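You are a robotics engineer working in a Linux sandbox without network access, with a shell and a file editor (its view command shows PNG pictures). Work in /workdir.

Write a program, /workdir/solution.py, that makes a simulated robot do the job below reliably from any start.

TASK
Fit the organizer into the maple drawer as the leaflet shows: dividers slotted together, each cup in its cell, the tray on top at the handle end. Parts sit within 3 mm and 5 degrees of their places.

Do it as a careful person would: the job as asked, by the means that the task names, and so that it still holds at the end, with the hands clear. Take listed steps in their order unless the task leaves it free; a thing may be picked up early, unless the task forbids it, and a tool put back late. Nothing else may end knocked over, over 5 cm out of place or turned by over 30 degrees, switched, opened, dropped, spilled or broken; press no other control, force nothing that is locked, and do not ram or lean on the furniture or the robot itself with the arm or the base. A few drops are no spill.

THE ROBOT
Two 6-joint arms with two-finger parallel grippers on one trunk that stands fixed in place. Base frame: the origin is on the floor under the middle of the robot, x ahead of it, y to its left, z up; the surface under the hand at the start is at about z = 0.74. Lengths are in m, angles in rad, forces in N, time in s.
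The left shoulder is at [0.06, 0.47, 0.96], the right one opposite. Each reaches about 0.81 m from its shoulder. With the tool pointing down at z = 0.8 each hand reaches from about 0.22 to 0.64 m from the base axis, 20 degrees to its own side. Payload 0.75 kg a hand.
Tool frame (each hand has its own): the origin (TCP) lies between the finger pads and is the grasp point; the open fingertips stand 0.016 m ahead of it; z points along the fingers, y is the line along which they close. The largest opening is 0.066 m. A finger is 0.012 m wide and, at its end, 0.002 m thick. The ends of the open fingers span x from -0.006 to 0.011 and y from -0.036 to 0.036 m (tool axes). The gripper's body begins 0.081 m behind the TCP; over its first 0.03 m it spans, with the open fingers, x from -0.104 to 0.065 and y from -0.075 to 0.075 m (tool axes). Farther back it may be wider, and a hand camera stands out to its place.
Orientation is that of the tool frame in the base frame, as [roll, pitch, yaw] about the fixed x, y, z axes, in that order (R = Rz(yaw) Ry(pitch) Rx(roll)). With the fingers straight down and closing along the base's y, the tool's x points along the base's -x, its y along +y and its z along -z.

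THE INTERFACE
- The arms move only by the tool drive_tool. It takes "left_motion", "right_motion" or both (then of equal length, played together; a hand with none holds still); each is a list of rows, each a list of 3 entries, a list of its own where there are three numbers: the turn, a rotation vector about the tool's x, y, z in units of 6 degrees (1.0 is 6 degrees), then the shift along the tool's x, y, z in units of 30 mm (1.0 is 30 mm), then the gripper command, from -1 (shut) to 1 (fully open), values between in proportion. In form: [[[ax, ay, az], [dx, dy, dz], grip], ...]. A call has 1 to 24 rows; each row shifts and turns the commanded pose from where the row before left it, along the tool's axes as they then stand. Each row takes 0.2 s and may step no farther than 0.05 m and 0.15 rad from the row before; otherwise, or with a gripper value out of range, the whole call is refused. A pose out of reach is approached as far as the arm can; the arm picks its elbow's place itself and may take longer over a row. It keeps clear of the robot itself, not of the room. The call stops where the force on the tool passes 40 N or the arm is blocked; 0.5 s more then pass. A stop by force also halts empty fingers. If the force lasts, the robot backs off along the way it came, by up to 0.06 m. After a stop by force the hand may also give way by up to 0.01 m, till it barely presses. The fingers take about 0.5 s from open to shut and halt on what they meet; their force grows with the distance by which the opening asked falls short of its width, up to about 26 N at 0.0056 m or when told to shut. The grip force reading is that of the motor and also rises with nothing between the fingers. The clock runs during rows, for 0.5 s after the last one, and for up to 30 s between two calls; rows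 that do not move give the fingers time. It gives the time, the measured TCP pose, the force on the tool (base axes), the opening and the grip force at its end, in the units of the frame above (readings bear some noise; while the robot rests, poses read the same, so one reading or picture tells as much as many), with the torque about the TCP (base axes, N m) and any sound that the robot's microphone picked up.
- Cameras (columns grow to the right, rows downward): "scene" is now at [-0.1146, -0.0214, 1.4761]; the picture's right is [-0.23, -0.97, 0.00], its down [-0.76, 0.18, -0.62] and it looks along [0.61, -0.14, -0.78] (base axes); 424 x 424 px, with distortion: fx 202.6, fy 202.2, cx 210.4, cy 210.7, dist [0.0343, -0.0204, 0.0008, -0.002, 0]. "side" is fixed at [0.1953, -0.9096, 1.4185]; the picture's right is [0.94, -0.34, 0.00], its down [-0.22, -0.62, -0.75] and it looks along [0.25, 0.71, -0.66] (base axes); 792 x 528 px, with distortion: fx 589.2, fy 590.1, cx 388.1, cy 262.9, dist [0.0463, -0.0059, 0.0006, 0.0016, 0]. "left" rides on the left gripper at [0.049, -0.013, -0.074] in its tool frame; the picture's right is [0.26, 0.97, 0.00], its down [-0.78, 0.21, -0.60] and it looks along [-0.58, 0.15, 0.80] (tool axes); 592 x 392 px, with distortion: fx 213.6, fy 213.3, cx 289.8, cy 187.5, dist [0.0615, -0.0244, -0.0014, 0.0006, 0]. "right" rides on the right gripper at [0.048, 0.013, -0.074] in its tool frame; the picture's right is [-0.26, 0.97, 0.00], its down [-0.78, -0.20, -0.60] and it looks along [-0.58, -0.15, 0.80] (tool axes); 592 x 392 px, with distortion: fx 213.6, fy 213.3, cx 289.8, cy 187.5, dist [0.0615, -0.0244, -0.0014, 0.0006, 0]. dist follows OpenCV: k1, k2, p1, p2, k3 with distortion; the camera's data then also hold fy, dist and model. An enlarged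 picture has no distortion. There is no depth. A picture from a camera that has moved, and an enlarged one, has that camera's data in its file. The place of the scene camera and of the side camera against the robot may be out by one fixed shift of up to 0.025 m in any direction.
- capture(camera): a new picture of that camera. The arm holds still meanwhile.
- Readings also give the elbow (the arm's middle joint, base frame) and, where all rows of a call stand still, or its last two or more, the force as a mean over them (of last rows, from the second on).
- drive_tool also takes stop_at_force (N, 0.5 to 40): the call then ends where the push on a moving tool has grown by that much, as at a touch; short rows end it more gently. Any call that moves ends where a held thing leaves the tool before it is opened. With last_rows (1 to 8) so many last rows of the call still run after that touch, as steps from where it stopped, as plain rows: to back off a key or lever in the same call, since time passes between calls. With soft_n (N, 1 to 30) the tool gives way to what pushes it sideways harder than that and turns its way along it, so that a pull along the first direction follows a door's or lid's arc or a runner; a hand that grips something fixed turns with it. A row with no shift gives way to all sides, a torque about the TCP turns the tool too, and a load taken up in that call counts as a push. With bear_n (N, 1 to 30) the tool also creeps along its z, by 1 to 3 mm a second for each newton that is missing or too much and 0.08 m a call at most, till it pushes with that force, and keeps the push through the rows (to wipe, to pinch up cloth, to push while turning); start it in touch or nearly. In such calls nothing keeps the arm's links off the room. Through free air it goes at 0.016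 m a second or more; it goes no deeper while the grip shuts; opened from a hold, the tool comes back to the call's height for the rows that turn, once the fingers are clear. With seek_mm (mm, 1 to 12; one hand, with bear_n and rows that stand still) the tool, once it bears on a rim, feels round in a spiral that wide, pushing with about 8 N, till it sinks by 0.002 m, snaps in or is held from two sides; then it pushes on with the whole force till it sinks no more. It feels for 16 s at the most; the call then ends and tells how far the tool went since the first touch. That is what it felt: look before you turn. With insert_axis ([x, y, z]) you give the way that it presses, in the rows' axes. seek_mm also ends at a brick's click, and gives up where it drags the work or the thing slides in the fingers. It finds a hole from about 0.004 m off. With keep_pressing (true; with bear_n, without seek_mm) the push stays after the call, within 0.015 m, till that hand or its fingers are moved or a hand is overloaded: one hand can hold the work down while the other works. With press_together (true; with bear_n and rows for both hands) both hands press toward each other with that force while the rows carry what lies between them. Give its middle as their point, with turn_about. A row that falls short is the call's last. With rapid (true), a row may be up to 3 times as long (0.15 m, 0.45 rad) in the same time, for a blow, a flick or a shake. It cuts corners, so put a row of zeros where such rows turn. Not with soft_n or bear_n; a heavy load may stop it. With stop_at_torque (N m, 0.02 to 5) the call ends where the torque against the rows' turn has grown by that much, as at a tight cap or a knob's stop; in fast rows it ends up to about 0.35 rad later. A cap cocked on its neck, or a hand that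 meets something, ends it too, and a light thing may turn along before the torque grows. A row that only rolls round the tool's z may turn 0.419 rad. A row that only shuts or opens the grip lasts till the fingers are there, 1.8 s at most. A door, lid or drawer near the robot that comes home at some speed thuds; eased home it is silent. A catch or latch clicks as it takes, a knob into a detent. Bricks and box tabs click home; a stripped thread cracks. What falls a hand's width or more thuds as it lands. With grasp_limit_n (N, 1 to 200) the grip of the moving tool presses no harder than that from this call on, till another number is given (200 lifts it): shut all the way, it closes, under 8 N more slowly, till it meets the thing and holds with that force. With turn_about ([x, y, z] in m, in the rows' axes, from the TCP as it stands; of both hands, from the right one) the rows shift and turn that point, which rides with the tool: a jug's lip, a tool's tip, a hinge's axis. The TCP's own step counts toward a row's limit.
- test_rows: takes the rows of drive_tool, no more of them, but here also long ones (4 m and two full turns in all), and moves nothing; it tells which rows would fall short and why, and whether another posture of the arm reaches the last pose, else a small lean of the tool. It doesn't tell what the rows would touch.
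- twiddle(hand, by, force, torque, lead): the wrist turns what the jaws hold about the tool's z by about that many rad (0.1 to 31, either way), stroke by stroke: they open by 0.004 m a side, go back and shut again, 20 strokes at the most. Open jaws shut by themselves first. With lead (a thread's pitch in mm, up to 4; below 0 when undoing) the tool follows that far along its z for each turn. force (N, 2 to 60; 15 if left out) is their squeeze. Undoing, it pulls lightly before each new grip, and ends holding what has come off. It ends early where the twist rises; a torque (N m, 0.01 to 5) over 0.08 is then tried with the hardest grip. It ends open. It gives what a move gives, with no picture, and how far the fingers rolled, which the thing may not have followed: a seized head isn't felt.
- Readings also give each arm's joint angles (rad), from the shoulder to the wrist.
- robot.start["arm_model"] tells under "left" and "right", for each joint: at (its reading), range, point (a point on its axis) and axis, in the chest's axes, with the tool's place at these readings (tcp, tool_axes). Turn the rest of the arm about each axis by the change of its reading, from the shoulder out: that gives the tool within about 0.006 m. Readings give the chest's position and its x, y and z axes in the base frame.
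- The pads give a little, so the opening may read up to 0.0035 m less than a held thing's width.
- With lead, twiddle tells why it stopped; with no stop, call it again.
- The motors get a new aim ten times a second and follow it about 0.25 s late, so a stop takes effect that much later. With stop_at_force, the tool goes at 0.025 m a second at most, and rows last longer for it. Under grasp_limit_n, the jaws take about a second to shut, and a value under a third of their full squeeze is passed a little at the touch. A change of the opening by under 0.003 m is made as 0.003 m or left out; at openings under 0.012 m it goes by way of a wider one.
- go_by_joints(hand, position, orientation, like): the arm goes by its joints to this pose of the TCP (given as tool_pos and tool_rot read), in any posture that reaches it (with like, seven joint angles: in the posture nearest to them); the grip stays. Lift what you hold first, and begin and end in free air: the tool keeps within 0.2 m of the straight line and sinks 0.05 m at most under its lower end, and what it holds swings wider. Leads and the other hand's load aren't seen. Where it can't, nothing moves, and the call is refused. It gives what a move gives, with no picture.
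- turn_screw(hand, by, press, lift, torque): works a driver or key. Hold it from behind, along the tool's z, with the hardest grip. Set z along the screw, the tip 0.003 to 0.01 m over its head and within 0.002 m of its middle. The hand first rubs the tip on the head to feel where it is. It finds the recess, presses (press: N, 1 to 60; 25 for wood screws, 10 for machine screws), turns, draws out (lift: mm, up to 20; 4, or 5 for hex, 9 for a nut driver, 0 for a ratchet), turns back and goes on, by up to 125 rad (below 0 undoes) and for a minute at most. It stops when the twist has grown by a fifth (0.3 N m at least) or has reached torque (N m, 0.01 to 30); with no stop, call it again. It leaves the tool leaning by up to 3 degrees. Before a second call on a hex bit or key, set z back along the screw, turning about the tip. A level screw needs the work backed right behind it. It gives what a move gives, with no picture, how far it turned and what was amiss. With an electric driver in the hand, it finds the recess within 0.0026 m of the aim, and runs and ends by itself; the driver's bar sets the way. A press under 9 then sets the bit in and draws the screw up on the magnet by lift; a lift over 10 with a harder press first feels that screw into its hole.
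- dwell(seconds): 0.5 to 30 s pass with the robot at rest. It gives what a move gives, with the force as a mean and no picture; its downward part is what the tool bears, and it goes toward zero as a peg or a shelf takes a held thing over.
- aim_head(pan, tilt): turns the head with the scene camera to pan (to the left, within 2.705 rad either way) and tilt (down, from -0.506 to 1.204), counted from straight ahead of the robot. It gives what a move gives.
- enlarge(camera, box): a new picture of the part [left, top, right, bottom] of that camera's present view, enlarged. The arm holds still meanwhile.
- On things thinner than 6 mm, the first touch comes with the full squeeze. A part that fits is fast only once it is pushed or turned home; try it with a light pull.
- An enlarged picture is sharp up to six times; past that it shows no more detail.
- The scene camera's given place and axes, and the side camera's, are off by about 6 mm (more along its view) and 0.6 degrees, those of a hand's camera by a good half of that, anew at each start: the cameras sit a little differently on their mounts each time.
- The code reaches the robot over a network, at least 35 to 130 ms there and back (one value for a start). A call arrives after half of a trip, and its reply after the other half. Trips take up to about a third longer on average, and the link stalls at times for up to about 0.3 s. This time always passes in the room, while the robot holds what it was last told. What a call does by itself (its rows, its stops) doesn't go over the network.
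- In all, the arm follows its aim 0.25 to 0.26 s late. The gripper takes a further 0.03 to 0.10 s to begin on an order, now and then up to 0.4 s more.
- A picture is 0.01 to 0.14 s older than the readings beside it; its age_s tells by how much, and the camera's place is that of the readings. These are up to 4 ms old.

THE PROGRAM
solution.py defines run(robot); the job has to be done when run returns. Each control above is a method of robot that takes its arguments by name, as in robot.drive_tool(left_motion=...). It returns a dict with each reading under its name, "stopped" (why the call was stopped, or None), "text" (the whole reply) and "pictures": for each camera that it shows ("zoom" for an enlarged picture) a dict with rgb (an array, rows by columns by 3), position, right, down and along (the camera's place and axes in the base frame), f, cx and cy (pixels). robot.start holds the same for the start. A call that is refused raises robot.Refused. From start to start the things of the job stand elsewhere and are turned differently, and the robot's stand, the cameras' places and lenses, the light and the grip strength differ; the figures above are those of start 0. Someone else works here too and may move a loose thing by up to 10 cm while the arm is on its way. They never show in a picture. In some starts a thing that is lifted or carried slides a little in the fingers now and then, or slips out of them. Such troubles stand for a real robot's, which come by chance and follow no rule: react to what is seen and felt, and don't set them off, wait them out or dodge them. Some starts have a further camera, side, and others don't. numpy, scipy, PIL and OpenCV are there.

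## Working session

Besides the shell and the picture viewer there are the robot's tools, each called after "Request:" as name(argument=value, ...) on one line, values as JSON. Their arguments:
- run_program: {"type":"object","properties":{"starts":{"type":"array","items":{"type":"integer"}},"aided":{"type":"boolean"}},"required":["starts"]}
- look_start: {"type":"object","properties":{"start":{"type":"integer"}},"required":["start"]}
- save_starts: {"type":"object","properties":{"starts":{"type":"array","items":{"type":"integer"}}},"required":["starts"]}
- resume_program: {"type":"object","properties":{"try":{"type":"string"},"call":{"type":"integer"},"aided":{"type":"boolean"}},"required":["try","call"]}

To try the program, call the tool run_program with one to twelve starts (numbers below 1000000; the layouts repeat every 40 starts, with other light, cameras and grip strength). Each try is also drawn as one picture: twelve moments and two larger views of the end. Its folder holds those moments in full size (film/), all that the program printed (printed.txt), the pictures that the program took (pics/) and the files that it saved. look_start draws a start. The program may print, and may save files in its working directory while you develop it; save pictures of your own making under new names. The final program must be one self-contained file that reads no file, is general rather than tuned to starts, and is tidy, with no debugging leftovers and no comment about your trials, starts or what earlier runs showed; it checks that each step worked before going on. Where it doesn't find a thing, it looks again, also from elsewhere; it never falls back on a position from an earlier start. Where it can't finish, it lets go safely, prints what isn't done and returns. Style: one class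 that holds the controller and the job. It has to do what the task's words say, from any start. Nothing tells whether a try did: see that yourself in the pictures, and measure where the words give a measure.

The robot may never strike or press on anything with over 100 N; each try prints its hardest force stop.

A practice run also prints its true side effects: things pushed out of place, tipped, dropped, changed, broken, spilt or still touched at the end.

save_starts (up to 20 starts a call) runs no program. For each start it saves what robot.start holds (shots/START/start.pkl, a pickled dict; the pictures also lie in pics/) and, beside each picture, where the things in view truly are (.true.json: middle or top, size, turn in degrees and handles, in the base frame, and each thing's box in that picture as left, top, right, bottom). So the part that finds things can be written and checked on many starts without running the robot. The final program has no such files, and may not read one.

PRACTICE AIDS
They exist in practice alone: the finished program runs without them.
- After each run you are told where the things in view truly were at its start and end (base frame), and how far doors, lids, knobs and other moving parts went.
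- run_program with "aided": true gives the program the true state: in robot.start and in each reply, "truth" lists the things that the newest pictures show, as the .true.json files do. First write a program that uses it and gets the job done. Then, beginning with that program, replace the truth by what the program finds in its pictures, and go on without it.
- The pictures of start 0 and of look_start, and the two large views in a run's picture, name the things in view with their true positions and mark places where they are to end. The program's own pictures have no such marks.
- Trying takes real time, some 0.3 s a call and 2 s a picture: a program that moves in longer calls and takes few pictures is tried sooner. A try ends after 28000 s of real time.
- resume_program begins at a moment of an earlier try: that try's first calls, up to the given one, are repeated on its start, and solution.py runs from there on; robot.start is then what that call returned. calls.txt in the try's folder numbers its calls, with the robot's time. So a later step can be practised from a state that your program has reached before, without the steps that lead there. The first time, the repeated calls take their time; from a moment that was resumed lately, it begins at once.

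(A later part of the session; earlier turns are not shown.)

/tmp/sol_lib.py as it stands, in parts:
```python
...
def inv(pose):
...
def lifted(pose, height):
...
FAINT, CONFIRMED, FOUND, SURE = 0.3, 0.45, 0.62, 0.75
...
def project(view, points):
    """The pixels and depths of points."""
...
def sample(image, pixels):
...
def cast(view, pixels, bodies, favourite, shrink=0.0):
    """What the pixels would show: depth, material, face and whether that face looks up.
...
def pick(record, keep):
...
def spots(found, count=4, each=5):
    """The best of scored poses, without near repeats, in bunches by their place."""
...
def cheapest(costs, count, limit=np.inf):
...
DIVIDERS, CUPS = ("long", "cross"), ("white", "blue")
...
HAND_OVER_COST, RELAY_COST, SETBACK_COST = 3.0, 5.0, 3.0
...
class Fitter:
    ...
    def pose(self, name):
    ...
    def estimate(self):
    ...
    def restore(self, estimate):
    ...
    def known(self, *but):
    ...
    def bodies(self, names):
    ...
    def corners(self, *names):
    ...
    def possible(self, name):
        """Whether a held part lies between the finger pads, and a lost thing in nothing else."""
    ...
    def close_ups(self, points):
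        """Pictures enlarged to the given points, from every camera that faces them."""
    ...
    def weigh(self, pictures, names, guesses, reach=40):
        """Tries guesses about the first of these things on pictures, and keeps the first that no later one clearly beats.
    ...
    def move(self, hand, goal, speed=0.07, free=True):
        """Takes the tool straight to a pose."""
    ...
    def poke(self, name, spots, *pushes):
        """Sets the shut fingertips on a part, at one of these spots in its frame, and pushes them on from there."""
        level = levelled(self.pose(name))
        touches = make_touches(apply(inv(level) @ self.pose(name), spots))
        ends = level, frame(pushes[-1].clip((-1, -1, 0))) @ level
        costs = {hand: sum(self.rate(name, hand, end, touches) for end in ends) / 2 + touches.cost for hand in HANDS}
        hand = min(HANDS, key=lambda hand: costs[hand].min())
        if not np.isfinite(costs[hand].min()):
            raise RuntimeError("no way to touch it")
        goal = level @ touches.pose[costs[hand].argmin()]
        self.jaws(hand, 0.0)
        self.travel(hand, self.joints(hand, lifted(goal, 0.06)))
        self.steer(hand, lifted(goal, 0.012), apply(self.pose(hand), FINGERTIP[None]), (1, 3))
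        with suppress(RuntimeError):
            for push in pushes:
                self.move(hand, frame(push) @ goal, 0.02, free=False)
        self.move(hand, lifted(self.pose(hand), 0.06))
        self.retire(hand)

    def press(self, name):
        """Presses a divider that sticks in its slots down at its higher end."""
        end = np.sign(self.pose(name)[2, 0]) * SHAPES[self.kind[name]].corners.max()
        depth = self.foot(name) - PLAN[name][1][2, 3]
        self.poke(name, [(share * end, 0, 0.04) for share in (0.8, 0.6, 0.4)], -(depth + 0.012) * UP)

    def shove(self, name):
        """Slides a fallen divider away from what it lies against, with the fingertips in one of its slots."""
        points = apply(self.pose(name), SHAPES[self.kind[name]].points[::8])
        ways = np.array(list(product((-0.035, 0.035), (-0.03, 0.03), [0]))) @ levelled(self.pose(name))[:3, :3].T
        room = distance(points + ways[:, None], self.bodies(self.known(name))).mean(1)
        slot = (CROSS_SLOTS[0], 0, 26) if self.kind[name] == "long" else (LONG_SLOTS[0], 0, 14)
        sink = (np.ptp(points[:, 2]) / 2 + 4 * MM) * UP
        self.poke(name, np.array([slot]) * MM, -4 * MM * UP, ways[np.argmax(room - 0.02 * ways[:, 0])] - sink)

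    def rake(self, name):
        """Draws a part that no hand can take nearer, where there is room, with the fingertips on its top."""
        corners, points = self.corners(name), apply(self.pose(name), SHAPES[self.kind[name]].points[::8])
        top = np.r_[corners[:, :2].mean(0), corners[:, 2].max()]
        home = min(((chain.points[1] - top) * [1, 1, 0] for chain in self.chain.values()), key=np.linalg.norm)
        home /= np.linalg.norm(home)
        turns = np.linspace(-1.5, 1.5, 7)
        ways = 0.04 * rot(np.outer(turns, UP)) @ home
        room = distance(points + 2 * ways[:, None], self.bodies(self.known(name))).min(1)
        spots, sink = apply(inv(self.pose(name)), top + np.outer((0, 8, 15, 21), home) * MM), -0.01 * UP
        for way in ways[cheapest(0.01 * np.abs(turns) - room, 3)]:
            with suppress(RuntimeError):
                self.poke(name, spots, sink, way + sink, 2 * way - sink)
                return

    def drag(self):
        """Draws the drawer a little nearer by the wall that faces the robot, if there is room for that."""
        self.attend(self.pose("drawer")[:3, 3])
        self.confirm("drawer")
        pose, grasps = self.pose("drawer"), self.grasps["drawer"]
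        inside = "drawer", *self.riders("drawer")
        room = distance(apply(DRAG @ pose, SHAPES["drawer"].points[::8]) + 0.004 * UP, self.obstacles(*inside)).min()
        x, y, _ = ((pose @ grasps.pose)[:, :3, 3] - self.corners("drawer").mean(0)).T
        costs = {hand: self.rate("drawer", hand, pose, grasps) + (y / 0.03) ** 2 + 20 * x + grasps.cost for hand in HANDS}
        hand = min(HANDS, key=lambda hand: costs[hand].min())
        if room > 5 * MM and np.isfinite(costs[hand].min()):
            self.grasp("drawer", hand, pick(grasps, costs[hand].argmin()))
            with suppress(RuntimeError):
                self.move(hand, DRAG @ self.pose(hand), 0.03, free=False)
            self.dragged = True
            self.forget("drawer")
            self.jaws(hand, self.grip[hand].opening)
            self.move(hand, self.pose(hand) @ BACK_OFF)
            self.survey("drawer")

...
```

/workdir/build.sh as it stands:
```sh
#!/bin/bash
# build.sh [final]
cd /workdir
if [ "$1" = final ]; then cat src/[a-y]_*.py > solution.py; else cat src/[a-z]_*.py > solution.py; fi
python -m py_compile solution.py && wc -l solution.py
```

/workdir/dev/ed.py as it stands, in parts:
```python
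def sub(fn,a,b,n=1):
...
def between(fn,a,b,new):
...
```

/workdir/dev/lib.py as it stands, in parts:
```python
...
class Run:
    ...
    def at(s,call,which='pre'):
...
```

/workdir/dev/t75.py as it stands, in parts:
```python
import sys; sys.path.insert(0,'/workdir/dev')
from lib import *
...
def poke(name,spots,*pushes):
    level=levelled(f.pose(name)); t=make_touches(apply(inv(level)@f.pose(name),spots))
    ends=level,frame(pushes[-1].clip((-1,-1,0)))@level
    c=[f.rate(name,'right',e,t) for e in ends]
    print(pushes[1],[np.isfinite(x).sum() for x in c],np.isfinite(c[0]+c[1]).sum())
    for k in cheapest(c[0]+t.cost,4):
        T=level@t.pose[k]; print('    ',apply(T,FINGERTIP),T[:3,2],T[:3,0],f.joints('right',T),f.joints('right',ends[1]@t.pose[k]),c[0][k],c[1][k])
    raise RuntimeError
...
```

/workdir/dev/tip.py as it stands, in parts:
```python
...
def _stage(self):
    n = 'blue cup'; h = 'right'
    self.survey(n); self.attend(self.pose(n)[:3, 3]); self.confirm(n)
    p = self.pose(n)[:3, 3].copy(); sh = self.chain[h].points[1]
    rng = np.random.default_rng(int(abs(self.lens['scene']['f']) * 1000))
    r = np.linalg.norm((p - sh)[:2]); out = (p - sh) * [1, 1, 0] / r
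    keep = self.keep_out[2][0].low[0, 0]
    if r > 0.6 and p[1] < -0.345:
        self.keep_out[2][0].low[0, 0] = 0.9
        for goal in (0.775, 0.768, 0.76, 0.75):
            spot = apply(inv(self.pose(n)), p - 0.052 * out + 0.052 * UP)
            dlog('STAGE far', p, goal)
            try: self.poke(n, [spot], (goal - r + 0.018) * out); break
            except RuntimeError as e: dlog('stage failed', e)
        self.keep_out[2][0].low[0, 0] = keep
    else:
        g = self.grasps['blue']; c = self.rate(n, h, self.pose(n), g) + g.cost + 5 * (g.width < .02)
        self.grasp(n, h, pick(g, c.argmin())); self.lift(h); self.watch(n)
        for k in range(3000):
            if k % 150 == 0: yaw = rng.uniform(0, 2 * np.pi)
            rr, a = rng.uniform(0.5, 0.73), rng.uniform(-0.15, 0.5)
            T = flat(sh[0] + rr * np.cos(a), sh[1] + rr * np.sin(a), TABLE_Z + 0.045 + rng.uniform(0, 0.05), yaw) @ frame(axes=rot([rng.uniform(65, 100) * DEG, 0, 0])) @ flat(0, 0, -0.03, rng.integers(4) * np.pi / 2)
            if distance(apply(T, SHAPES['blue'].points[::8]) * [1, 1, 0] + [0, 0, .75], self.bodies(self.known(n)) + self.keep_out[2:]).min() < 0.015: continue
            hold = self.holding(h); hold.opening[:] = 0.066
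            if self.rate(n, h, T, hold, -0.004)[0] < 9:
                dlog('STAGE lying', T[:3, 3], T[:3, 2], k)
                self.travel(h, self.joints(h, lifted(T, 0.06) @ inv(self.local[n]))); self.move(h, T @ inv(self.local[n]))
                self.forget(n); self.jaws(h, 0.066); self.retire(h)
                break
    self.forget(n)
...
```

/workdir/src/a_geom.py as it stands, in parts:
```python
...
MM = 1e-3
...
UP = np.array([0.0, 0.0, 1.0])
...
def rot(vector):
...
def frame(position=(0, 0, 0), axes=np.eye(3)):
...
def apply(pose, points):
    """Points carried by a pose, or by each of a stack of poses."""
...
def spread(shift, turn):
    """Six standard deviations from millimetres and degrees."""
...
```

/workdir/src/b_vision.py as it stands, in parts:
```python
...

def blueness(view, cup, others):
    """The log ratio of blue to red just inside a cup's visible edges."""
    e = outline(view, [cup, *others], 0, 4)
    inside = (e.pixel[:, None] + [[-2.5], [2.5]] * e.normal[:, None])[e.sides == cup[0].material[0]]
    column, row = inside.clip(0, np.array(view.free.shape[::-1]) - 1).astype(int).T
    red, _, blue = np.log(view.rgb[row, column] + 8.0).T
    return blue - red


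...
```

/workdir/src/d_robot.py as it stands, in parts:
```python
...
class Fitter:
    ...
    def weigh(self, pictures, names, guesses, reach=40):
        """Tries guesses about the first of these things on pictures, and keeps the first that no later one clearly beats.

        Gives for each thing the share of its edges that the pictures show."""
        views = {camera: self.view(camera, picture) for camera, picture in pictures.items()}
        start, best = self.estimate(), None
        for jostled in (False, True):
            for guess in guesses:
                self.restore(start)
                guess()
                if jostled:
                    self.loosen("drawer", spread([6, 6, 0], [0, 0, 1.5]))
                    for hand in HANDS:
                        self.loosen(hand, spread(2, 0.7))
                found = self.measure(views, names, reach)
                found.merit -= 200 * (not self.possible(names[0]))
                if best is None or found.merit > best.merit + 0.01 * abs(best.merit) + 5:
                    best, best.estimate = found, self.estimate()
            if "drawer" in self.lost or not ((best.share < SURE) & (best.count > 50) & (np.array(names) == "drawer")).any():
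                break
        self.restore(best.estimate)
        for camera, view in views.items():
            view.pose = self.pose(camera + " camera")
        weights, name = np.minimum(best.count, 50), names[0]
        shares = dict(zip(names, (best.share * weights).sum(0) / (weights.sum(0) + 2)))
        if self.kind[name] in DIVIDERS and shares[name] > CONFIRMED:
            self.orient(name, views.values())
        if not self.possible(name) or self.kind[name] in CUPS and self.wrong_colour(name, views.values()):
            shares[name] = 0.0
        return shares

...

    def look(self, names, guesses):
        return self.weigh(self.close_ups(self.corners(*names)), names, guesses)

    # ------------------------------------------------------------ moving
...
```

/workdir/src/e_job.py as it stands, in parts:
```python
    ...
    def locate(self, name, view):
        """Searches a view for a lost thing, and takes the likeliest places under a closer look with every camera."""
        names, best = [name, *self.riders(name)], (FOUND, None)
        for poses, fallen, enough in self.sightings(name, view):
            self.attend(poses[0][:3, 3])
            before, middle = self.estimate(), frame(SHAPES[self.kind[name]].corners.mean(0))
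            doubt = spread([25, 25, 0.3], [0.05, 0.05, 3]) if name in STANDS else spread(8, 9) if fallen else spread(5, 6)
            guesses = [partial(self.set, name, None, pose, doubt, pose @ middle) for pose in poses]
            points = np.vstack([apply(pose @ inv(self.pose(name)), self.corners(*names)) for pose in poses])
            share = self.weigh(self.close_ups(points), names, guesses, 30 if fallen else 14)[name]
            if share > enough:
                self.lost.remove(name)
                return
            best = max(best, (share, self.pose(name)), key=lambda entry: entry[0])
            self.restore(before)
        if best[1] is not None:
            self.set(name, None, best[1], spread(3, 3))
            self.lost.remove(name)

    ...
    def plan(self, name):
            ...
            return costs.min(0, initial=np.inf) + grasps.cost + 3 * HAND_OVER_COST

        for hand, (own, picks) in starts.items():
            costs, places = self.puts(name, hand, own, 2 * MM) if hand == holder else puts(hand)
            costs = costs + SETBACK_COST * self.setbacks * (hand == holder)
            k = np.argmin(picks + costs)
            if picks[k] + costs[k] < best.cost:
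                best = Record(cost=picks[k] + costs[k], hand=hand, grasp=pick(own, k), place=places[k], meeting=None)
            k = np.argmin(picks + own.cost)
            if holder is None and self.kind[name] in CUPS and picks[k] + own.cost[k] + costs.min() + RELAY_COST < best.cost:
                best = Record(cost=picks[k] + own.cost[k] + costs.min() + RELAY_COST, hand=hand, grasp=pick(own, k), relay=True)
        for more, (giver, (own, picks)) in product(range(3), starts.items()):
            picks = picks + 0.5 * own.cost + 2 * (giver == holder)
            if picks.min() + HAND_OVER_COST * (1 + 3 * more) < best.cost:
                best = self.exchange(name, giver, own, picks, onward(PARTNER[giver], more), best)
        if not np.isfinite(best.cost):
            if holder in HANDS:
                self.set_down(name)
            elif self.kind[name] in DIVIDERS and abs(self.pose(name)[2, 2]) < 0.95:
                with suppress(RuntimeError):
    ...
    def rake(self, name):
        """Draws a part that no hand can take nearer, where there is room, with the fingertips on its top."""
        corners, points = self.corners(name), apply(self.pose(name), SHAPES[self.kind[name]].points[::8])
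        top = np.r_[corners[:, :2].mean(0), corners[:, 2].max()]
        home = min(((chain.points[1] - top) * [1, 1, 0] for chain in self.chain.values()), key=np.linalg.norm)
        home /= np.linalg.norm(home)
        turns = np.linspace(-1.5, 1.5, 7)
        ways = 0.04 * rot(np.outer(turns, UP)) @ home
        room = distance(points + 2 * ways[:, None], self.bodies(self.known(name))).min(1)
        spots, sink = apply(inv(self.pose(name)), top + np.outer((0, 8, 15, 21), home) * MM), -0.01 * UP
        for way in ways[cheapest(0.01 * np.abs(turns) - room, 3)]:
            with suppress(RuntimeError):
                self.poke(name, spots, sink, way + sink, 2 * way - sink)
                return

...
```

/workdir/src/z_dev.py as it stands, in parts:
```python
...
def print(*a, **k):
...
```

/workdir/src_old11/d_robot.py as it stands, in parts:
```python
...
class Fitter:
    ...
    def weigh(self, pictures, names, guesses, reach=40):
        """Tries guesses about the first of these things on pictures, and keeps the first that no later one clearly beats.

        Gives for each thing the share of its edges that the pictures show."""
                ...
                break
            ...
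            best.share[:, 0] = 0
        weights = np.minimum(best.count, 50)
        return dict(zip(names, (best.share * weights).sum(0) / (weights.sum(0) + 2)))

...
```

```bash
cd /workdir; cp -r src src_old14; grep -n "HALF_TURNS\|def attitudes" -A3 src/a_geom.py | head -50; cat dev/ed.py; cat > /tmp/e1.py <<'EOF'
import sys; sys.path.insert(0,'/workdir/dev')
from ed import *
sub(J,'''            k = np.argmin(picks + own.cost)
            if holder is None and self.kind[name] in CUPS and picks[k] + own.cost[k] + costs.min() + RELAY_COST < best.cost:
                best = Record(cost=picks[k] + own.cost[k] + costs.min() + RELAY_COST, hand=hand, grasp=pick(own, k), relay=True)
''','''            # A cup may be stood nearer and taken anew, best by a grasp from the side of its mouth.
            relays = picks + own.cost + costs.min() + RELAY_COST * np.where(own.pose[:, 2, 2] < -0.4, 1, 5)
            if holder is None and self.kind[name] in CUPS and relays.min() < best.cost:
                best = Record(cost=relays.min(), hand=hand, grasp=pick(own, relays.argmin()), relay=True)
''')
sub(B,'''def blueness(view, cup, others):''','''def mouth_shown(view, cup, others):
    """How well a picture bears out a cup's mouth: above zero if it is unevenly shaded, below zero if it is a plain face."""
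    grid = np.array(list(product(*[np.linspace(-20, 20, 11)] * 2, [58]))) * MM
    points = apply(cup[1], grid)
    pixels, depth = project(view, points)
    seen = (sample(view.free, pixels[None])[0] > 0) & (cast(view, pixels, others, -1)[0] > depth) & (depth > 0.03)
    toward = view.pose[:3, 3] - points.mean(0)
    if toward @ cup[1][:3, 2] < 0.25 * np.linalg.norm(toward) or seen.sum() < 40:
        return 0.0
    shades, plane = sample(view.look, pixels[None])[0][seen, 0], np.c_[grid[seen, :2], np.ones(seen.sum())]
    uneven = np.percentile(np.abs(shades - plane @ np.linalg.lstsq(plane, shades, rcond=None)[0]), 70)
    return np.log(np.clip(uneven / 0.13, 1 / 7, 7))


def blueness(view, cup, others):''')
sub(D,'''        start, best = self.estimate(), None
        for jostled''','''        start, best, name = self.estimate(), None, names[0]
        for jostled''')
sub(D,'''                found.merit -= 200 * (not self.possible(names[0]))
''','''                found.merit -= 200 * (not self.possible(name))
                for camera, view in views.items() if self.kind[name] in CUPS and self.attempt else ():
                    view.pose = self.pose(camera + " camera")
                    found.merit += 4 * mouth_shown(view, *self.bodies([name]), self.bodies(self.known(name)))
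''')
sub(D,'''        weights, name = np.minimum(best.count, 50), names[0]
''','''        weights = np.minimum(best.count, 50)
''')
sub(D,'''    def look(self, names, guesses):
        return self.weigh(self.close_ups(self.corners(*names)), names, guesses)
''','''    def tumble(self, name, pictures):
        """A cup is nearly a cube; tries its mouth on each of the six sides. Gives the share of its edges that is seen."""
        middle = self.pose(name) @ frame(0.03 * UP)
        turns = rot(np.pi / 2 * np.array([(0, 0, 0), (1, 0, 0), (-1, 0, 0), (0, 1, 0), (0, -1, 0), (2, 0, 0)]))
        poses = [middle @ frame(axes=turn) @ frame(-0.03 * UP) for turn in turns]
        guesses = [partial(self.set, name, self.parent[name], pose, spread(3, 4), middle) for pose in poses]
        return self.weigh(pictures, [name], guesses, 14)[name]

    def look(self, names, guesses):
        pictures, name = self.close_ups(self.corners(*names)), names[0]
        shares = self.weigh(pictures, names, guesses)
        before, mouth = self.estimate(), self.pose(name)[:3, 2]
        if self.kind[name] in CUPS and self.attempt and mouth[2] < 0.7:
            if self.tumble(name, pictures) > CONFIRMED and self.pose(name)[:3, 2] @ mouth < 0.7:
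                raise RuntimeError("its mouth is on another side")
            self.restore(before)
        return shares
''')
sub(J,'''            share = self.weigh(self.close_ups(points), names, guesses, 30 if fallen else 14)[name]
''','''            pictures = self.close_ups(points)
            share = self.weigh(pictures, names, guesses, 30 if fallen else 14)[name]
            if self.kind[name] in CUPS and self.attempt and share > FAINT and (share < SURE or self.pose(name)[2, 2] < 0.7):
                share = self.tumble(name, pictures)
''')
sub(J,'''        for way in ways[cheapest(0.01 * np.abs(turns) - room, 3)]:
            with suppress(RuntimeError):
                self.poke(name, spots, sink, way + sink, 2 * way - sink)
''','''        for way, share in product(ways[cheapest(0.01 * np.abs(turns) - room, 3)], (1, 0.7, 0.45)):
            with suppress(RuntimeError):
                self.poke(name, spots, sink, share * way + sink, 2 * share * way - sink)
''')
EOF
python /tmp/e1.py; ./build.sh; cat src/z_dev.py; cat dev/lib.py; timeout 200 python dev/t75.py
```

```text
def sub(fn,a,b,n=1):
    s=open(fn).read(); assert s.count(a)==n,(fn,a,s.count(a)); open(fn,'w').write(s.replace(a,b))
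def between(fn,a,b,new):
    s=open(fn).read(); i=s.index(a); j=s.index(b,i); open(fn,'w').write(s[:i]+new+s[j:])
A,B,W,C,D,J,Z=['/workdir/src/'+x for x in ('a_geom.py','b_vision.py','b_wsearch.py','c_arm.py','d_robot.py','e_job.py','z_dev.py')]
1892 solution.py


# ======================= development only
import pickle, time, traceback, sys, os
np.set_printoptions(suppress=True, linewidth=220, precision=2)
_LOG = open('dev.txt', 'w')
_STATE = Record(calls=0, truth=None, n=0, t=0, fits=[], moves=[], snaps=[], looks=[])
def dlog(*a):
    print(f'[{_STATE.calls}]', *a, file=_LOG, flush=True)
def _bare(r): return {a: (b if a != 'pictures' else {c: {d: e for d, e in p.items() if d != 'rgb'} for c, p in b.items()}) for a, b in r.items()}
class _Rec:
    def __init__(s, robot):
        s._r = robot; s.start = robot.start; s.Refused = robot.Refused; s.log = []
    def __getattr__(s, name):
        def call(**k):
            r = getattr(s._r, name)(**k); _STATE.calls += 1
            if r.get('truth') and r.get('pictures'): _STATE.truth = r['truth']
            _STATE.t = r.get('time_s', _STATE.t); _STATE.reply = r
            for p in (r.get('pictures') or {}).values(): p['call'] = _STATE.calls
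            s.log.append((name, k, _bare(r)))
            odd = [l for l in r.get('text', '').split('\n') if any(w in l for w in ('reach', 'short', 'sound', 'heard', 'thud'))]
            if r.get('stopped') or odd: dlog('REPLY', name, r.get('stopped'), '|', odd)
            return r
        return call
_KIND = {'maple drawer case': 'drawer', 'long divider': 'long', 'cross divider': 'cross', 'blue organizer cup': 'blue', 'white organizer cup': 'white', 'sliding top tray': 'tray', 'divider board': 'rack'}
def _wrap(name, after=None, before=None):
    old = getattr(Fitter, name)
    def new(self, *a, **k):
        t0 = time.time(); pre = before(self, *a, **k) if before else None
        r = old(self, *a, **k)
        if after: after(self, r, time.time() - t0, pre, *a, **k)
        return r
    setattr(Fitter, name, new)
def _tw(t): return str(np.round(t / spread(1, 1), 1))
def _short(n): return ''.join(w[0] for w in n.split()) if ' ' in n else n
def _draw(v, r):
    scale = 1.5 if v.rgb.shape[1] < 700 else 1
    im = cv2.resize(v.rgb[..., ::-1], None, fx=scale, fy=scale, interpolation=cv2.INTER_CUBIC)
    m = cv2.resize(v.free.astype(np.uint8), None, fx=scale, fy=scale, interpolation=cv2.INTER_NEAREST)
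    cv2.drawContours(im, cv2.findContours(m, cv2.RETR_LIST, cv2.CHAIN_APPROX_SIMPLE)[0], -1, (255, 128, 0), 1)
    if r is not None:
        for u, n, g in zip(r.edges.pixel, r.edges.normal, r.good):
            t = n[::-1] * [1, -1]; a = (u + .5 - 2 * t) * scale - .5; b = (u + .5 + 2 * t) * scale - .5
            cv2.line(im, tuple((a * 16).astype(int).tolist()), tuple((b * 16).astype(int).tolist()), (0, 255, 0) if g else (0, 0, 255), 1, cv2.LINE_AA, 4)
    return im
def _true(self, n):
    if not _STATE.truth: return ''
    T = _STATE.truth['things'] if isinstance(_STATE.truth, dict) else _STATE.truth
    c = self.corners(n).mean(0) if n != 'drawer' else apply(self.pose(n), np.array([-.0275, 0, .05]))
    t = min((t for t in T if _KIND.get(t['name']) == self.kind[n]), key=lambda t: np.linalg.norm(c - t['centre']), default=None)
    return '' if t is None else f" vs truth {np.round((c - t['centre']) * 1e3).astype(int)} tilt {t.get('tilt')}"
def _rel(self, n):
    if n in PLAN and 'drawer' not in self.lost:
        t = offset(np.eye(4), inv(self.nearest_place(n)) @ self.pose(n))
        if np.abs(t[:2]).max() < .03:
            J = adjoint(inv(self.pose(n))) @ (self.influence(n) - self.influence('drawer'))
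            return ' rel ' + _tw(t) + ' sd ' + str(np.round(np.sqrt(np.diag(J @ self.covariance @ J.T)) / spread(1, 1), 1))
    return ''
def _m1(self, r, dt, pre, views, names, *a, **k): _STATE.looks.append((r, views))
_wrap('measure', _m1)
ESTIMATE = ('parent', 'local', 'slack', 'covariance')
def _snap(self): return deepcopy({k: vars(self)[k] for k in (*ESTIMATE, 'angles', 'width', 'lost', 'eyes', 'keep_out', 'grip', 'opening', 'focus', 'attempt')})
def _w0(self, pictures, names, *a, **k):
    _STATE.looks = []; return _snap(self)
def _w1(self, r, dt, pre, pictures, names, guesses, *a, **k):
    n = names[0]; L = _STATE.looks; best, views = [l for l in L if hasattr(l[0], 'estimate')][-1]
    if views:
        ims = []
        for j, v in enumerate(views.values()):
            sel = best.edges.pair // len(names) == j if hasattr(best, 'edges') else None
            ims.append(_draw(v, None if sel is None else Record(edges=pick(best.edges, sel), good=best.good[sel])))
        H = max(i.shape[0] for i in ims)
        cv2.imwrite(f'fit{_STATE.calls:03d}.jpg', np.hstack([cv2.copyMakeBorder(i, 0, H - i.shape[0], 0, 0, 0) for i in ims]), [cv2.IMWRITE_JPEG_QUALITY, 80])
    dlog(f'  look {dt:.1f}s', ''.join(c[0] for c in views), ' '.join(_short(x) + ':' + '/'.join(f'{100 * s:.0f}' for s in best.share[:, j]) for j, x in enumerate(names)).replace('drawer', 'D'), f'= {r[n]:.2f}',
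         [round(l[0].merit) for l in L], 'inn', _tw(offset(np.eye(4), inv(pre['local'][n]) @ self.local[n])) if n not in self.lost else np.round(self.pose(n)[:3, 3], 3), _rel(self, n), _true(self, n))
    _STATE.snaps.append(dict(call=_STATE.calls, names=list(names), pre=pre, post=_snap(self), pictures={c: {d: e for d, e in p.items() if d != 'rgb'} for c, p in pictures.items()}))
_wrap('weigh', _w1, _w0)
def _f1(self, r, dt, pre, hand, postures, *a, **k):
    c = self.chain[hand]; e = offset(forward(c, postures[-1]), forward(c, self.angles[hand]))
    dlog(f'    mv {hand[0]} n{len(postures)} d{np.linalg.norm(forward(c, postures[-1])[:3, 3] - forward(c, pre)[:3, 3]) * 1e3:.1f} err', np.round(e[:3] * 1e3, 1), 'q', np.round((self.angles[hand] - postures[-1]) * 1e3).astype(int), 'w', self.width[hand])
    _STATE.moves.append((hand, pre, postures[-1], self.angles[hand], len(postures), _STATE.calls, _STATE.t))
_wrap('follow', _f1, lambda self, hand, *a, **k: self.angles[hand].copy())
def _g(g):
    T = g.pose
    return f'tip {np.round(apply(T, FINGERTIP) * 1e3)} z {np.round(T[:3, 2], 2)} w {getattr(g, "width", 0) * 1e3:.0f}'
_wrap('plan', lambda self, r, dt, pre, name: dlog(f'PLAN {name} {dt:.1f}s cost {r.cost:.1f}', r.hand, _g(r.grasp), 'RELAY' if hasattr(r, 'relay') else f'z {r.place[2, 3]:.3f}' if r.meeting is None else f'> {_g(r.second)} at {np.round(r.meeting[:3, 3], 2)}'))
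for _n in ('grasp', 'hand_over', 'put', 'calibrate', 'press', 'locate', 'install', 'inspect', 'set_down', 'forget', 'enter', 'let_go', 'drag', 'shove', 'rake', 'poke'):
    _wrap(_n, None, lambda self, *a, _n=_n, **k: dlog(_n.upper(), [x for x in a if isinstance(x, (str, bool))], f't={_STATE.t}'))
_wrap('locate', None, lambda self, name, view: _STATE.snaps.append(dict(call=_STATE.calls, locate=name, pre=_snap(self))))
_wrap('calibrate', lambda self, r, dt, pre, hand: dlog('  slack', np.round(self.slack[hand] * 1e3), 'mount', _tw(offset(self.mount[hand], self.local[hand + ' camera'])), 'trim', np.round(self.trim[hand] * 1e3).tolist()))
_wrap('jaws', lambda self, r, dt, pre, hand, o: dlog('    jaws', hand, round(o, 3), self.width[hand]))
_wrap('travel', lambda self, r, dt, pre, hand, goal: dlog(f'    travel {hand} {dt:.1f}s', np.round(goal, 2)))
_print = print
def print(*a, **k):
    _print(*a, **k)
    if 'file' not in k:
        dlog('PRINT', *a); _STATE.n += 1
        if _STATE.n == _LIMIT: raise KeyError('dev abort')
_LIMIT = 12
def run(robot):
    rec = _Rec(robot); t0 = time.time(); c0 = time.process_time()
    f = Fitter(rec)
    try: f.work()
    except Exception:
        dlog(traceback.format_exc()); _print(traceback.format_exc()[-600:])
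    finally:
        _print('real', round(time.time() - t0), 'cpu', round(time.process_time() - c0), 'calls', _STATE.calls, 'sim', _STATE.t)
        pickle.dump(dict(log=rec.log, moves=_STATE.moves, snaps=_STATE.snaps, start=_bare(robot.start)), open('log.pkl', 'wb'))
import sys,json,glob,pickle,time,os
sys.path.insert(0,'/workdir')
from mos import mosaic
open('/tmp/sol_lib.py','w').write(''.join(open(_f).read() for _f in sorted(glob.glob('/workdir/src/[a-y]_*.py'))))
exec(compile(open('/tmp/sol_lib.py').read(),'/tmp/sol_lib.py','exec'))
ESTIMATE = ('parent', 'local', 'slack', 'covariance')
np.set_printoptions(suppress=True,linewidth=200,precision=3)
def load(fn):
    p=json.load(open(fn[:-4]+'.json')); p['rgb']=cv2.imread(fn)[...,::-1].copy(); return p
KIND={'maple drawer case':'drawer','long divider':'long','cross divider':'cross','blue organizer cup':'blue','white organizer cup':'white','sliding top tray':'tray','divider board':'rack'}
def tposes(things):
    out=[]
    for t in things:
        k=KIND.get(t['name'])
        if not k: continue
        y=np.radians(t['yaw']+(90 if k=='rack' else 0)); T=flat(*t['centre'][:2],t['centre'][2]-t['size'][2]/2,y)
        if k=='drawer': T=T@frame([.0275,0,0])
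        out.append((k,T))
    return out
def truth(s):
    T={}
    for f in glob.glob(f'/workdir/shots/{s%40}/pics/*.true.json'):
        for t in json.load(open(f))['things']: T[(t['name'],tuple(t['centre']))]=t
    o=tposes([T[k] for k in sorted(T)])
    if not any(k=='rack' for k,_ in o):
        d=[T for k,T in o if k in('long','cross')]; R=d[0].copy(); R[:3,3]=np.mean([T[:3,3] for T in d],0); R[2,3]=.74; o.append(('rack',R))
    return o
def draw(v,r,scale=2):
    im=cv2.resize(v.rgb[...,::-1],None,fx=scale,fy=scale,interpolation=cv2.INTER_CUBIC)
    m=cv2.resize(v.free.astype(np.uint8),None,fx=scale,fy=scale,interpolation=cv2.INTER_NEAREST)
    cs,_=cv2.findContours(m,cv2.RETR_LIST,cv2.CHAIN_APPROX_SIMPLE); cv2.drawContours(im,cs,-1,(255,128,0),1)
    if r is not None:
      for u,n,g in zip(r.edges.pixel,r.edges.normal,r.good):
        t=n[::-1]*[1,-1]; a=(u+.5-2*t)*scale-.5;b=(u+.5+2*t)*scale-.5
        cv2.line(im,tuple((a*16).astype(int).tolist()),tuple((b*16).astype(int).tolist()),(0,255,0) if g else (0,0,255),1,cv2.LINE_AA,4)
    return im
def staged(s):
    """A Fitter with the true layout of a start, arms at rest."""
    st=pickle.load(open(f'/workdir/shots/{s}/start.pkl','rb')); f=Fitter(Record(start=st)); t=dict(truth(s))
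    for h in HANDS: f.angles[h]=inverse(f.chain[h], pointing(WATCH_FROM[h], (0.5, -0.08, TABLE_Z)))
    for n in ('drawer','rack','white cup','blue cup','tray'): f.set(n,None,t[f.kind[n]],spread(1,1))
    f.lost=set(); behind=f.corners('drawer')
    f.keep_out[2:] = [block((behind[:, 0].max() + 0.07, 2), behind[:, 1].mean() + np.array([-0.3, 0.3]), (0, 1.02))]
    return f
def gdesc(g):
    T=g.pose; p=apply(T,FINGERTIP)*1e3
    return f'({p[0]:.0f},{p[1]:.0f} l{np.degrees(np.arcsin(T[0,2])):.0f} w{g.width*1e3:.0f})'
class Run:
    def __init__(s,d):
        s.d=d='/workdir/runs/'+d; s.L=L=pickle.load(open(d+'/log.pkl','rb')); st=L['start']
        for c,p in st['pictures'].items(): p['rgb']=cv2.imread(f'{d}/pics/000_{c}.png')
        s.f=Fitter(Record(start=st)); s.snaps=L['snaps']
        fs=sorted((f for f in glob.glob(d+'/pics/*.png') if not os.path.basename(f).startswith('000')),key=lambda f:int(os.path.basename(f).split('_')[0]))
        s.files=dict(zip([i+1 for i,l in enumerate(L['log']) if l[2].get('pictures')],fs))
    def pic(s,n):
        p=next(iter(s.L['log'][n-1][2]['pictures'].values())); return dict(p,rgb=cv2.imread(s.files[n])[...,::-1].copy())
    def at(s,call,which='pre'):
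        sn=[x for x in s.snaps if x['call']==call and 'names' in x][0]; vars(s.f).update(deepcopy(sn[which]))
        return s.f,{c:s.pic(p['call']) for c,p in sn['pictures'].items()},sn['names']
[[ 0.999 -0.051  0.005  0.82 ]
 [ 0.051  0.999  0.003 -0.345]
 [-0.005 -0.002  1.     0.738]
 [ 0.     0.     0.     1.   ]] {'left': array([-0.001, -0.001,  0.002, -0.004, -0.01 , -0.044]), 'right': array([-0.027,  0.   ,  0.002,  0.076, -0.019, -0.033])}
[-0.039 -0.006 -0.01 ] [np.int64(2), np.int64(408)] 0
     [ 0.806 -0.347  0.798] [ 0.774  0.25  -0.582] [-0.543  0.734 -0.407] [0.138 1.172 0.719 0.428 0.368 0.481] [ 0.13   0.841  1.366  1.537  0.191 -0.66 ] 0.6783318176756282 inf
     [ 0.806 -0.347  0.798] [ 0.774  0.25  -0.582] [-0.614  0.073 -0.786] [ 0.144  1.173  0.711  0.404  0.373 -0.278] [ 0.136  0.839  1.363  1.501  0.186 -1.405] 0.7159984411063006 inf
[-0.028 -0.005 -0.01 ] [np.int64(2), np.int64(270)] 0
     [ 0.806 -0.347  0.798] [ 0.774  0.25  -0.582] [-0.543  0.734 -0.407] [0.138 1.172 0.719 0.428 0.368 0.481] [ 0.133  0.914  1.215  1.101  0.203 -0.216] 0.6783318176756282 inf
     [ 0.806 -0.347  0.798] [ 0.774  0.25  -0.582] [-0.614  0.073 -0.786] [ 0.144  1.173  0.711  0.404  0.373 -0.278] [ 0.139  0.913  1.21   1.057  0.201 -0.953] 0.7159984411063006 inf
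[-0.018 -0.003 -0.01 ] [np.int64(2), np.int64(159)] 0
     [ 0.806 -0.347  0.798] [ 0.774  0.25  -0.582] [-0.543  0.734 -0.407] [0.138 1.172 0.719 0.428 0.368 0.481] [0.135 0.984 1.07  0.788 0.241 0.106] 0.6783318176756282 inf
     [ 0.806 -0.347  0.798] [ 0.774  0.25  -0.582] [-0.614  0.073 -0.786] [ 0.144  1.173  0.711  0.404  0.373 -0.278] [ 0.141  0.983  1.065  0.749  0.242 -0.638] 0.7159984411063006 inf
[-0.038  0.013 -0.01 ] [np.int64(2), np.int64(340)] 0
     [ 0.806 -0.347  0.798] [ 0.774  0.25  -0.582] [-0.543  0.734 -0.407] [0.138 1.172 0.719 0.428 0.368 0.481] [ 0.206  0.867  1.312  1.363  0.131 -0.439] 0.6783318176756282 inf
     [ 0.806 -0.347  0.798] [ 0.774  0.25  -0.582] [-0.614  0.073 -0.786] [ 0.144  1.173  0.711  0.404  0.373 -0.278] [ 0.212  0.866  1.306  1.289  0.127 -1.147] 0.7159984411063006 inf
[-0.026  0.009 -0.01 ] [np.int64(2), np.int64(209)] 0
     [ 0.806 -0.347  0.798] [ 0.774  0.25  -0.582] [-0.543  0.734 -0.407] [0.138 1.172 0.719 0.428 0.368 0.481] [0.184 0.934 1.173 0.898 0.175 0.018] 0.6783318176756282 inf
     [ 0.806 -0.347  0.798] [ 0.774  0.25  -0.582] [-0.614  0.073 -0.786] [ 0.144  1.173  0.711  0.404  0.373 -0.278] [ 0.19   0.933  1.168  0.84   0.175 -0.706] 0.7159984411063006 inf
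[-0.017  0.006 -0.01 ] [np.int64(2), np.int64(138)] 0
     [ 0.806 -0.347  0.798] [ 0.774  0.25  -0.582] [-0.543  0.734 -0.407] [0.138 1.172 0.719 0.428 0.368 0.481] [0.166 0.998 1.041 0.664 0.232 0.247] 0.6783318176756282 inf
     [ 0.806 -0.347  0.798] [ 0.774  0.25  -0.582] [-0.614  0.073 -0.786] [ 0.144  1.173  0.711  0.404  0.373 -0.278] [ 0.172  0.998  1.035  0.623  0.234 -0.494] 0.7159984411063006 inf
[-0.032 -0.025 -0.01 ] [np.int64(2), np.int64(367)] 1
     [ 0.806 -0.347  0.798] [ 0.774  0.25  -0.582] [-0.543  0.734 -0.407] [0.138 1.172 0.719 0.428 0.368 0.481] [ 0.057  0.881  1.283  1.307  0.254 -0.468] 0.6783318176756282 0.4527365219313473
     [ 0.806 -0.347  0.798] [ 0.774  0.25  -0.582] [-0.614  0.073 -0.786] [ 0.144  1.173  0.711  0.404  0.373 -0.278] [ 0.063  0.879  1.281  1.28   0.25  -1.222] 0.7159984411063006 inf
[-0.022 -0.017 -0.01 ] [np.int64(2), np.int64(230)] 1
     [ 0.806 -0.347  0.798] [ 0.774  0.25  -0.582] [-0.543  0.734 -0.407] [0.138 1.172 0.719 0.428 0.368 0.481] [ 0.083  0.944  1.152  1.02   0.255 -0.159] 0.6783318176756282 0.3151248223555581
     [ 0.806 -0.347  0.798] [ 0.774  0.25  -0.582] [-0.614  0.073 -0.786] [ 0.144  1.173  0.711  0.404  0.373 -0.278] [ 0.09   0.943  1.148  0.988  0.253 -0.908] 0.7159984411063006 inf
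[-0.014 -0.011 -0.01 ] [np.int64(2), np.int64(148)] 0
     [ 0.806 -0.347  0.798] [ 0.774  0.25  -0.582] [-0.543  0.734 -0.407] [0.138 1.172 0.719 0.428 0.368 0.481] [0.104 1.006 1.025 0.775 0.277 0.104] 0.6783318176756282 inf
     [ 0.806 -0.347  0.798] [ 0.774  0.25  -0.582] [-0.614  0.073 -0.786] [ 0.144  1.173  0.711  0.404  0.373 -0.278] [ 0.11   1.004  1.021  0.743  0.277 -0.646] 0.7159984411063006 inf
86 [0.7886, -0.3358, 0.8645] [-15.5, -1.9, 2.3]
87 [0.7886, -0.3358, 0.8646] [-15.5, -1.5, 3.5]
88 [0.7897, -0.334, 0.8185] [-14.1, -0.7, 4.0]
89 [0.7905, -0.3373, 0.818] [0.1, 0.6, 1.4]
90 [0.7894, -0.3378, 0.817] [5.7, 0.4, -3.5]
91 [0.7907, -0.3386, 0.8183] [-15.5, -0.9, 3.6]
92 [0.7947, -0.3373, 0.8052] [-2.2, 0.8, 4.9]
93 [0.7601, -0.3596, 0.7959] [12.3, 0.2, -7.5]
94 [0.7297, -0.3847, 0.8166] [9.9, 1.1, -6.5]
95 [0.7321, -0.3877, 0.877] [-1.3, -0.2, -4.5]
96 [0.3395, -0.461, 1.1012] [3.2, -0.6, 3.5]
```

```bash
cd /workdir; cat > /tmp/e2.py <<'EOF'
import sys; sys.path.insert(0,'/workdir/dev')
from ed import *
sub(J,'''at one of these spots in its frame, and pushes them on from there."""''','''at one of these spots in its frame, and displaces them by each push in turn."""''')
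sub(J,'''        ends = level, frame(pushes[-1].clip((-1, -1, 0))) @ level
''','''        ends = level, lifted(pushes[-1] @ level, max((level - pushes[-1] @ level)[2, 3], 0))
''')
sub(J,'''self.move(hand, frame(push) @ goal, 0.02, free=False)''','''self.move(hand, push @ goal, 0.02, free=False)''')
sub(J,'''for share in (0.8, 0.6, 0.4)], -(depth + 0.012) * UP)''','''for share in (0.8, 0.6, 0.4)], frame(-(depth + 0.012) * UP))''')
sub(J,'''np.array([slot]) * MM, -4 * MM * UP, ways[np.argmax(room - 0.02 * ways[:, 0])] - sink)''','''np.array([slot]) * MM, frame(-4 * MM * UP), frame(ways[np.argmax(room - 0.02 * ways[:, 0])] - sink))''')
between(J,'''        spots, sink = apply(inv(self.pose(name)), top +''','''    def drag(self):''','''        spots = top + np.outer((0, 8, 15, 21), home) * MM
        for way in ways[cheapest(0.01 * np.abs(turns) - room, 3)]:
            # The fingers straighten up as they come nearer.
            pushes = [frame(spots[2] + share * way + rise * UP, rot(0.2 * share * np.cross(home, UP))) @ frame(-spots[2])
                      for share, rise in ((0, -0.01), (1, -0.01), (2, 0.01))]
            with suppress(RuntimeError):
                self.poke(name, apply(inv(self.pose(name)), spots), *pushes)
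                return

''')
sub('/workdir/dev/tip.py','(goal - r + 0.018) * out); break','frame((goal - r + 0.018) * out)); break')
sub('/workdir/dev/t75.py',"ends=level,frame(pushes[-1].clip((-1,-1,0)))@level","ends=level,lifted(pushes[-1] @ level, max((level - pushes[-1] @ level)[2, 3], 0))")
sub('/workdir/dev/t75.py',"print(pushes[1],","print((pushes[1]@level-level)[:3,3],")
EOF
python /tmp/e2.py; timeout 200 python dev/t75.py | head -16
cat > dev/t76.py <<'EOF'
import sys; sys.path.insert(0,'/workdir/dev')
from lib import *
for run in sys.argv[1:]:
    R=Run(run); k=0
    for sn in R.snaps:
        if 'names' not in sn or 'cup' not in sn['names'][0]: continue
        f,pics,names=R.at(sn['call'],'post'); n=names[0]
        if f.pose(n)[2,2]>.7: continue
        k+=1
        if k%3!=1 or k>16: continue
        f.attempt=1; z=f.pose(n)[:3,2]; t0=time.time(); s=f.tumble(n,pics)
        print(run,sn['call'],f.parent[n],n in f.lost,z,f.pose(n)[:3,2],round(s,2),'FLIP' if z@f.pose(n)[:3,2]<.7 else '',round(time.time()-t0,1),flush=True)
EOF
for s in 7 8 24 17; do ls -d runs/034_start$s >/dev/null 2>&1 && timeout 100 python dev/t76.py 034_start$s > /tmp/o$s.txt 2>&1 & done; wait; cat /tmp/o7.txt /tmp/o8.txt /tmp/o24.txt /tmp/o17.txt; ls -d runs/034*
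```

```text
[[ 0.999 -0.051  0.005  0.82 ]
 [ 0.051  0.999  0.003 -0.345]
 [-0.005 -0.002  1.     0.738]
 [ 0.     0.     0.     1.   ]] {'left': array([-0.001, -0.001,  0.002, -0.004, -0.01 , -0.044]), 'right': array([-0.027,  0.   ,  0.002,  0.076, -0.019, -0.033])}
[-0.052 -0.008 -0.012] [np.int64(2), np.int64(83)] 2
     [ 0.806 -0.347  0.798] [ 0.774  0.25  -0.582] [-0.543  0.734 -0.407] [0.138 1.172 0.719 0.428 0.368 0.481] [0.137 0.967 0.899 0.147 0.768 0.778] 0.6783318176756282 0.3002578620191226
     [ 0.806 -0.347  0.798] [ 0.774  0.25  -0.582] [-0.614  0.073 -0.786] [ 0.144  1.173  0.711  0.404  0.373 -0.278] [0.142 0.972 0.884 0.14  0.777 0.005] 0.7159984411063006 0.3507728990051875
[-0.05   0.011 -0.012] [np.int64(2), np.int64(36)] 2
     [ 0.806 -0.347  0.798] [ 0.774  0.25  -0.582] [-0.543  0.734 -0.407] [0.138 1.172 0.719 0.428 0.368 0.481] [0.204 1.013 0.806 0.09  0.8   0.883] 0.6783318176756282 0.6552340289281405
     [ 0.806 -0.347  0.798] [ 0.774  0.25  -0.582] [-0.614  0.073 -0.786] [ 0.144  1.173  0.711  0.404  0.373 -0.278] [0.209 1.021 0.787 0.083 0.812 0.108] 0.7159984411063006 0.7735505522877503
[-0.044 -0.027 -0.012] [np.int64(2), np.int64(35)] 0
     [ 0.806 -0.347  0.798] [ 0.774  0.25  -0.582] [-0.543  0.734 -0.407] [0.138 1.172 0.719 0.428 0.368 0.481] [0.072 1.036 0.761 0.175 0.849 0.715] 0.6783318176756282 inf
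     [ 0.806 -0.347  0.798] [ 0.774  0.25  -0.582] [-0.614  0.073 -0.786] [ 0.144  1.173  0.711  0.404  0.373 -0.278] [ 0.077  1.042  0.745  0.168  0.858 -0.059] 0.7159984411063006 inf
86 [0.7886, -0.3358, 0.8645] [-15.5, -1.9, 2.3]
87 [0.7886, -0.3358, 0.8646] [-15.5, -1.5, 3.5]
88 [0.7897, -0.334, 0.8185] [-14.1, -0.7, 4.0]
034_start7 117 None True [-0.042  0.187 -0.981] [-0.291  0.939  0.184] 0.64 FLIP 3.6
034_start7 137 None True [-0.766 -0.643  0.   ] [ 0.389 -0.92   0.048] 0.29 FLIP 4.2
034_start7 151 None False [-0.042  0.257 -0.966] [-0.294  0.941  0.17 ] 0.78 FLIP 4.6
034_start7 188 None False [ 0.534 -0.843 -0.06 ] [-0.536  0.844  0.015] 0.68 FLIP 4.1
034_start7 200 None False [ 0.48  -0.876 -0.049] [-0.55   0.835 -0.003] 0.52 FLIP 4.7
034_start7 216 right False [0.277 0.946 0.17 ] [-0.278 -0.94  -0.196] 0.67 FLIP 5.3
034_start8 102 None True [ 0.035 -0.023 -0.999] [ 0.035 -0.019 -0.999] 0.88  3.8
034_start8 114 None False [ 0.036 -0.024 -0.999] [ 0.027 -0.022 -0.999] 0.81  5.4
034_start8 134 None False [ 0.022 -0.009 -1.   ] [ 0.023 -0.012 -1.   ] 0.95  4.1
034_start8 153 None False [ 0.021 -0.007 -1.   ] [ 0.022 -0.008 -1.   ] 0.92  5.1
034_start8 165 None False [ 0.022 -0.006 -1.   ] [ 0.024 -0.006 -1.   ] 0.86  4.3
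034_start8 183 None False [ 0.02  -0.007 -1.   ] [ 0.022 -0.008 -1.   ] 0.89  4.6
034_start24 104 None True [-0.227 -0.969  0.094] [-0.227 -0.969  0.094] 0.76  4.6
034_start24 132 None True [-0.643 -0.766  0.   ] [-0.643 -0.766  0.   ] 0.16  2.8
034_start24 188 None True [ 0.232  0.96  -0.155] [-0.225 -0.97   0.093] 0.75 FLIP 4.5
034_start24 221 None True [-0.766 -0.643  0.   ] [-0.766 -0.643  0.   ] 0.12  2.5
034_start24 279 None True [-0.342 -0.94   0.   ] [-0.342 -0.94   0.   ] 0.08  2.6
034_start24 313 None True [-0.94   0.342  0.   ] [ 0.94  -0.342 -0.   ] 0.03 FLIP 2.8
034_start17 109 None True [ 0.681  0.729 -0.073] [ 0.679  0.73  -0.072] 0.87  3.9
034_start17 121 None False [ 0.682  0.722 -0.118] [ 0.682  0.722 -0.117] 0.62  4.8
034_start17 135 None False [ 0.655  0.754 -0.042] [-0.708 -0.705  0.028] 0.58 FLIP 4.7
034_start17 155 None False [ 0.666  0.744 -0.056] [-0.657 -0.752  0.052] 0.64 FLIP 4.5
034_start17 191 None False [-0.682 -0.73   0.028] [-0.683 -0.73   0.027] 0.77  3.9
034_start17 207 None False [-0.683 -0.729  0.03 ] [-0.679 -0.734  0.029] 0.91  4.4
runs/034_start0
runs/034_start1
runs/034_start11
runs/034_start16
runs/034_start17
runs/034_start21
runs/034_start24
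runs/034_start3
runs/034_start33
runs/034_start5
runs/034_start7
runs/034_start8
```

```bash
cd /workdir; ./build.sh; cat dev/tip.py >> solution.py; python -c "import ast;ast.parse(open('solution.py').read())"
```

```text
1895 solution.py
```

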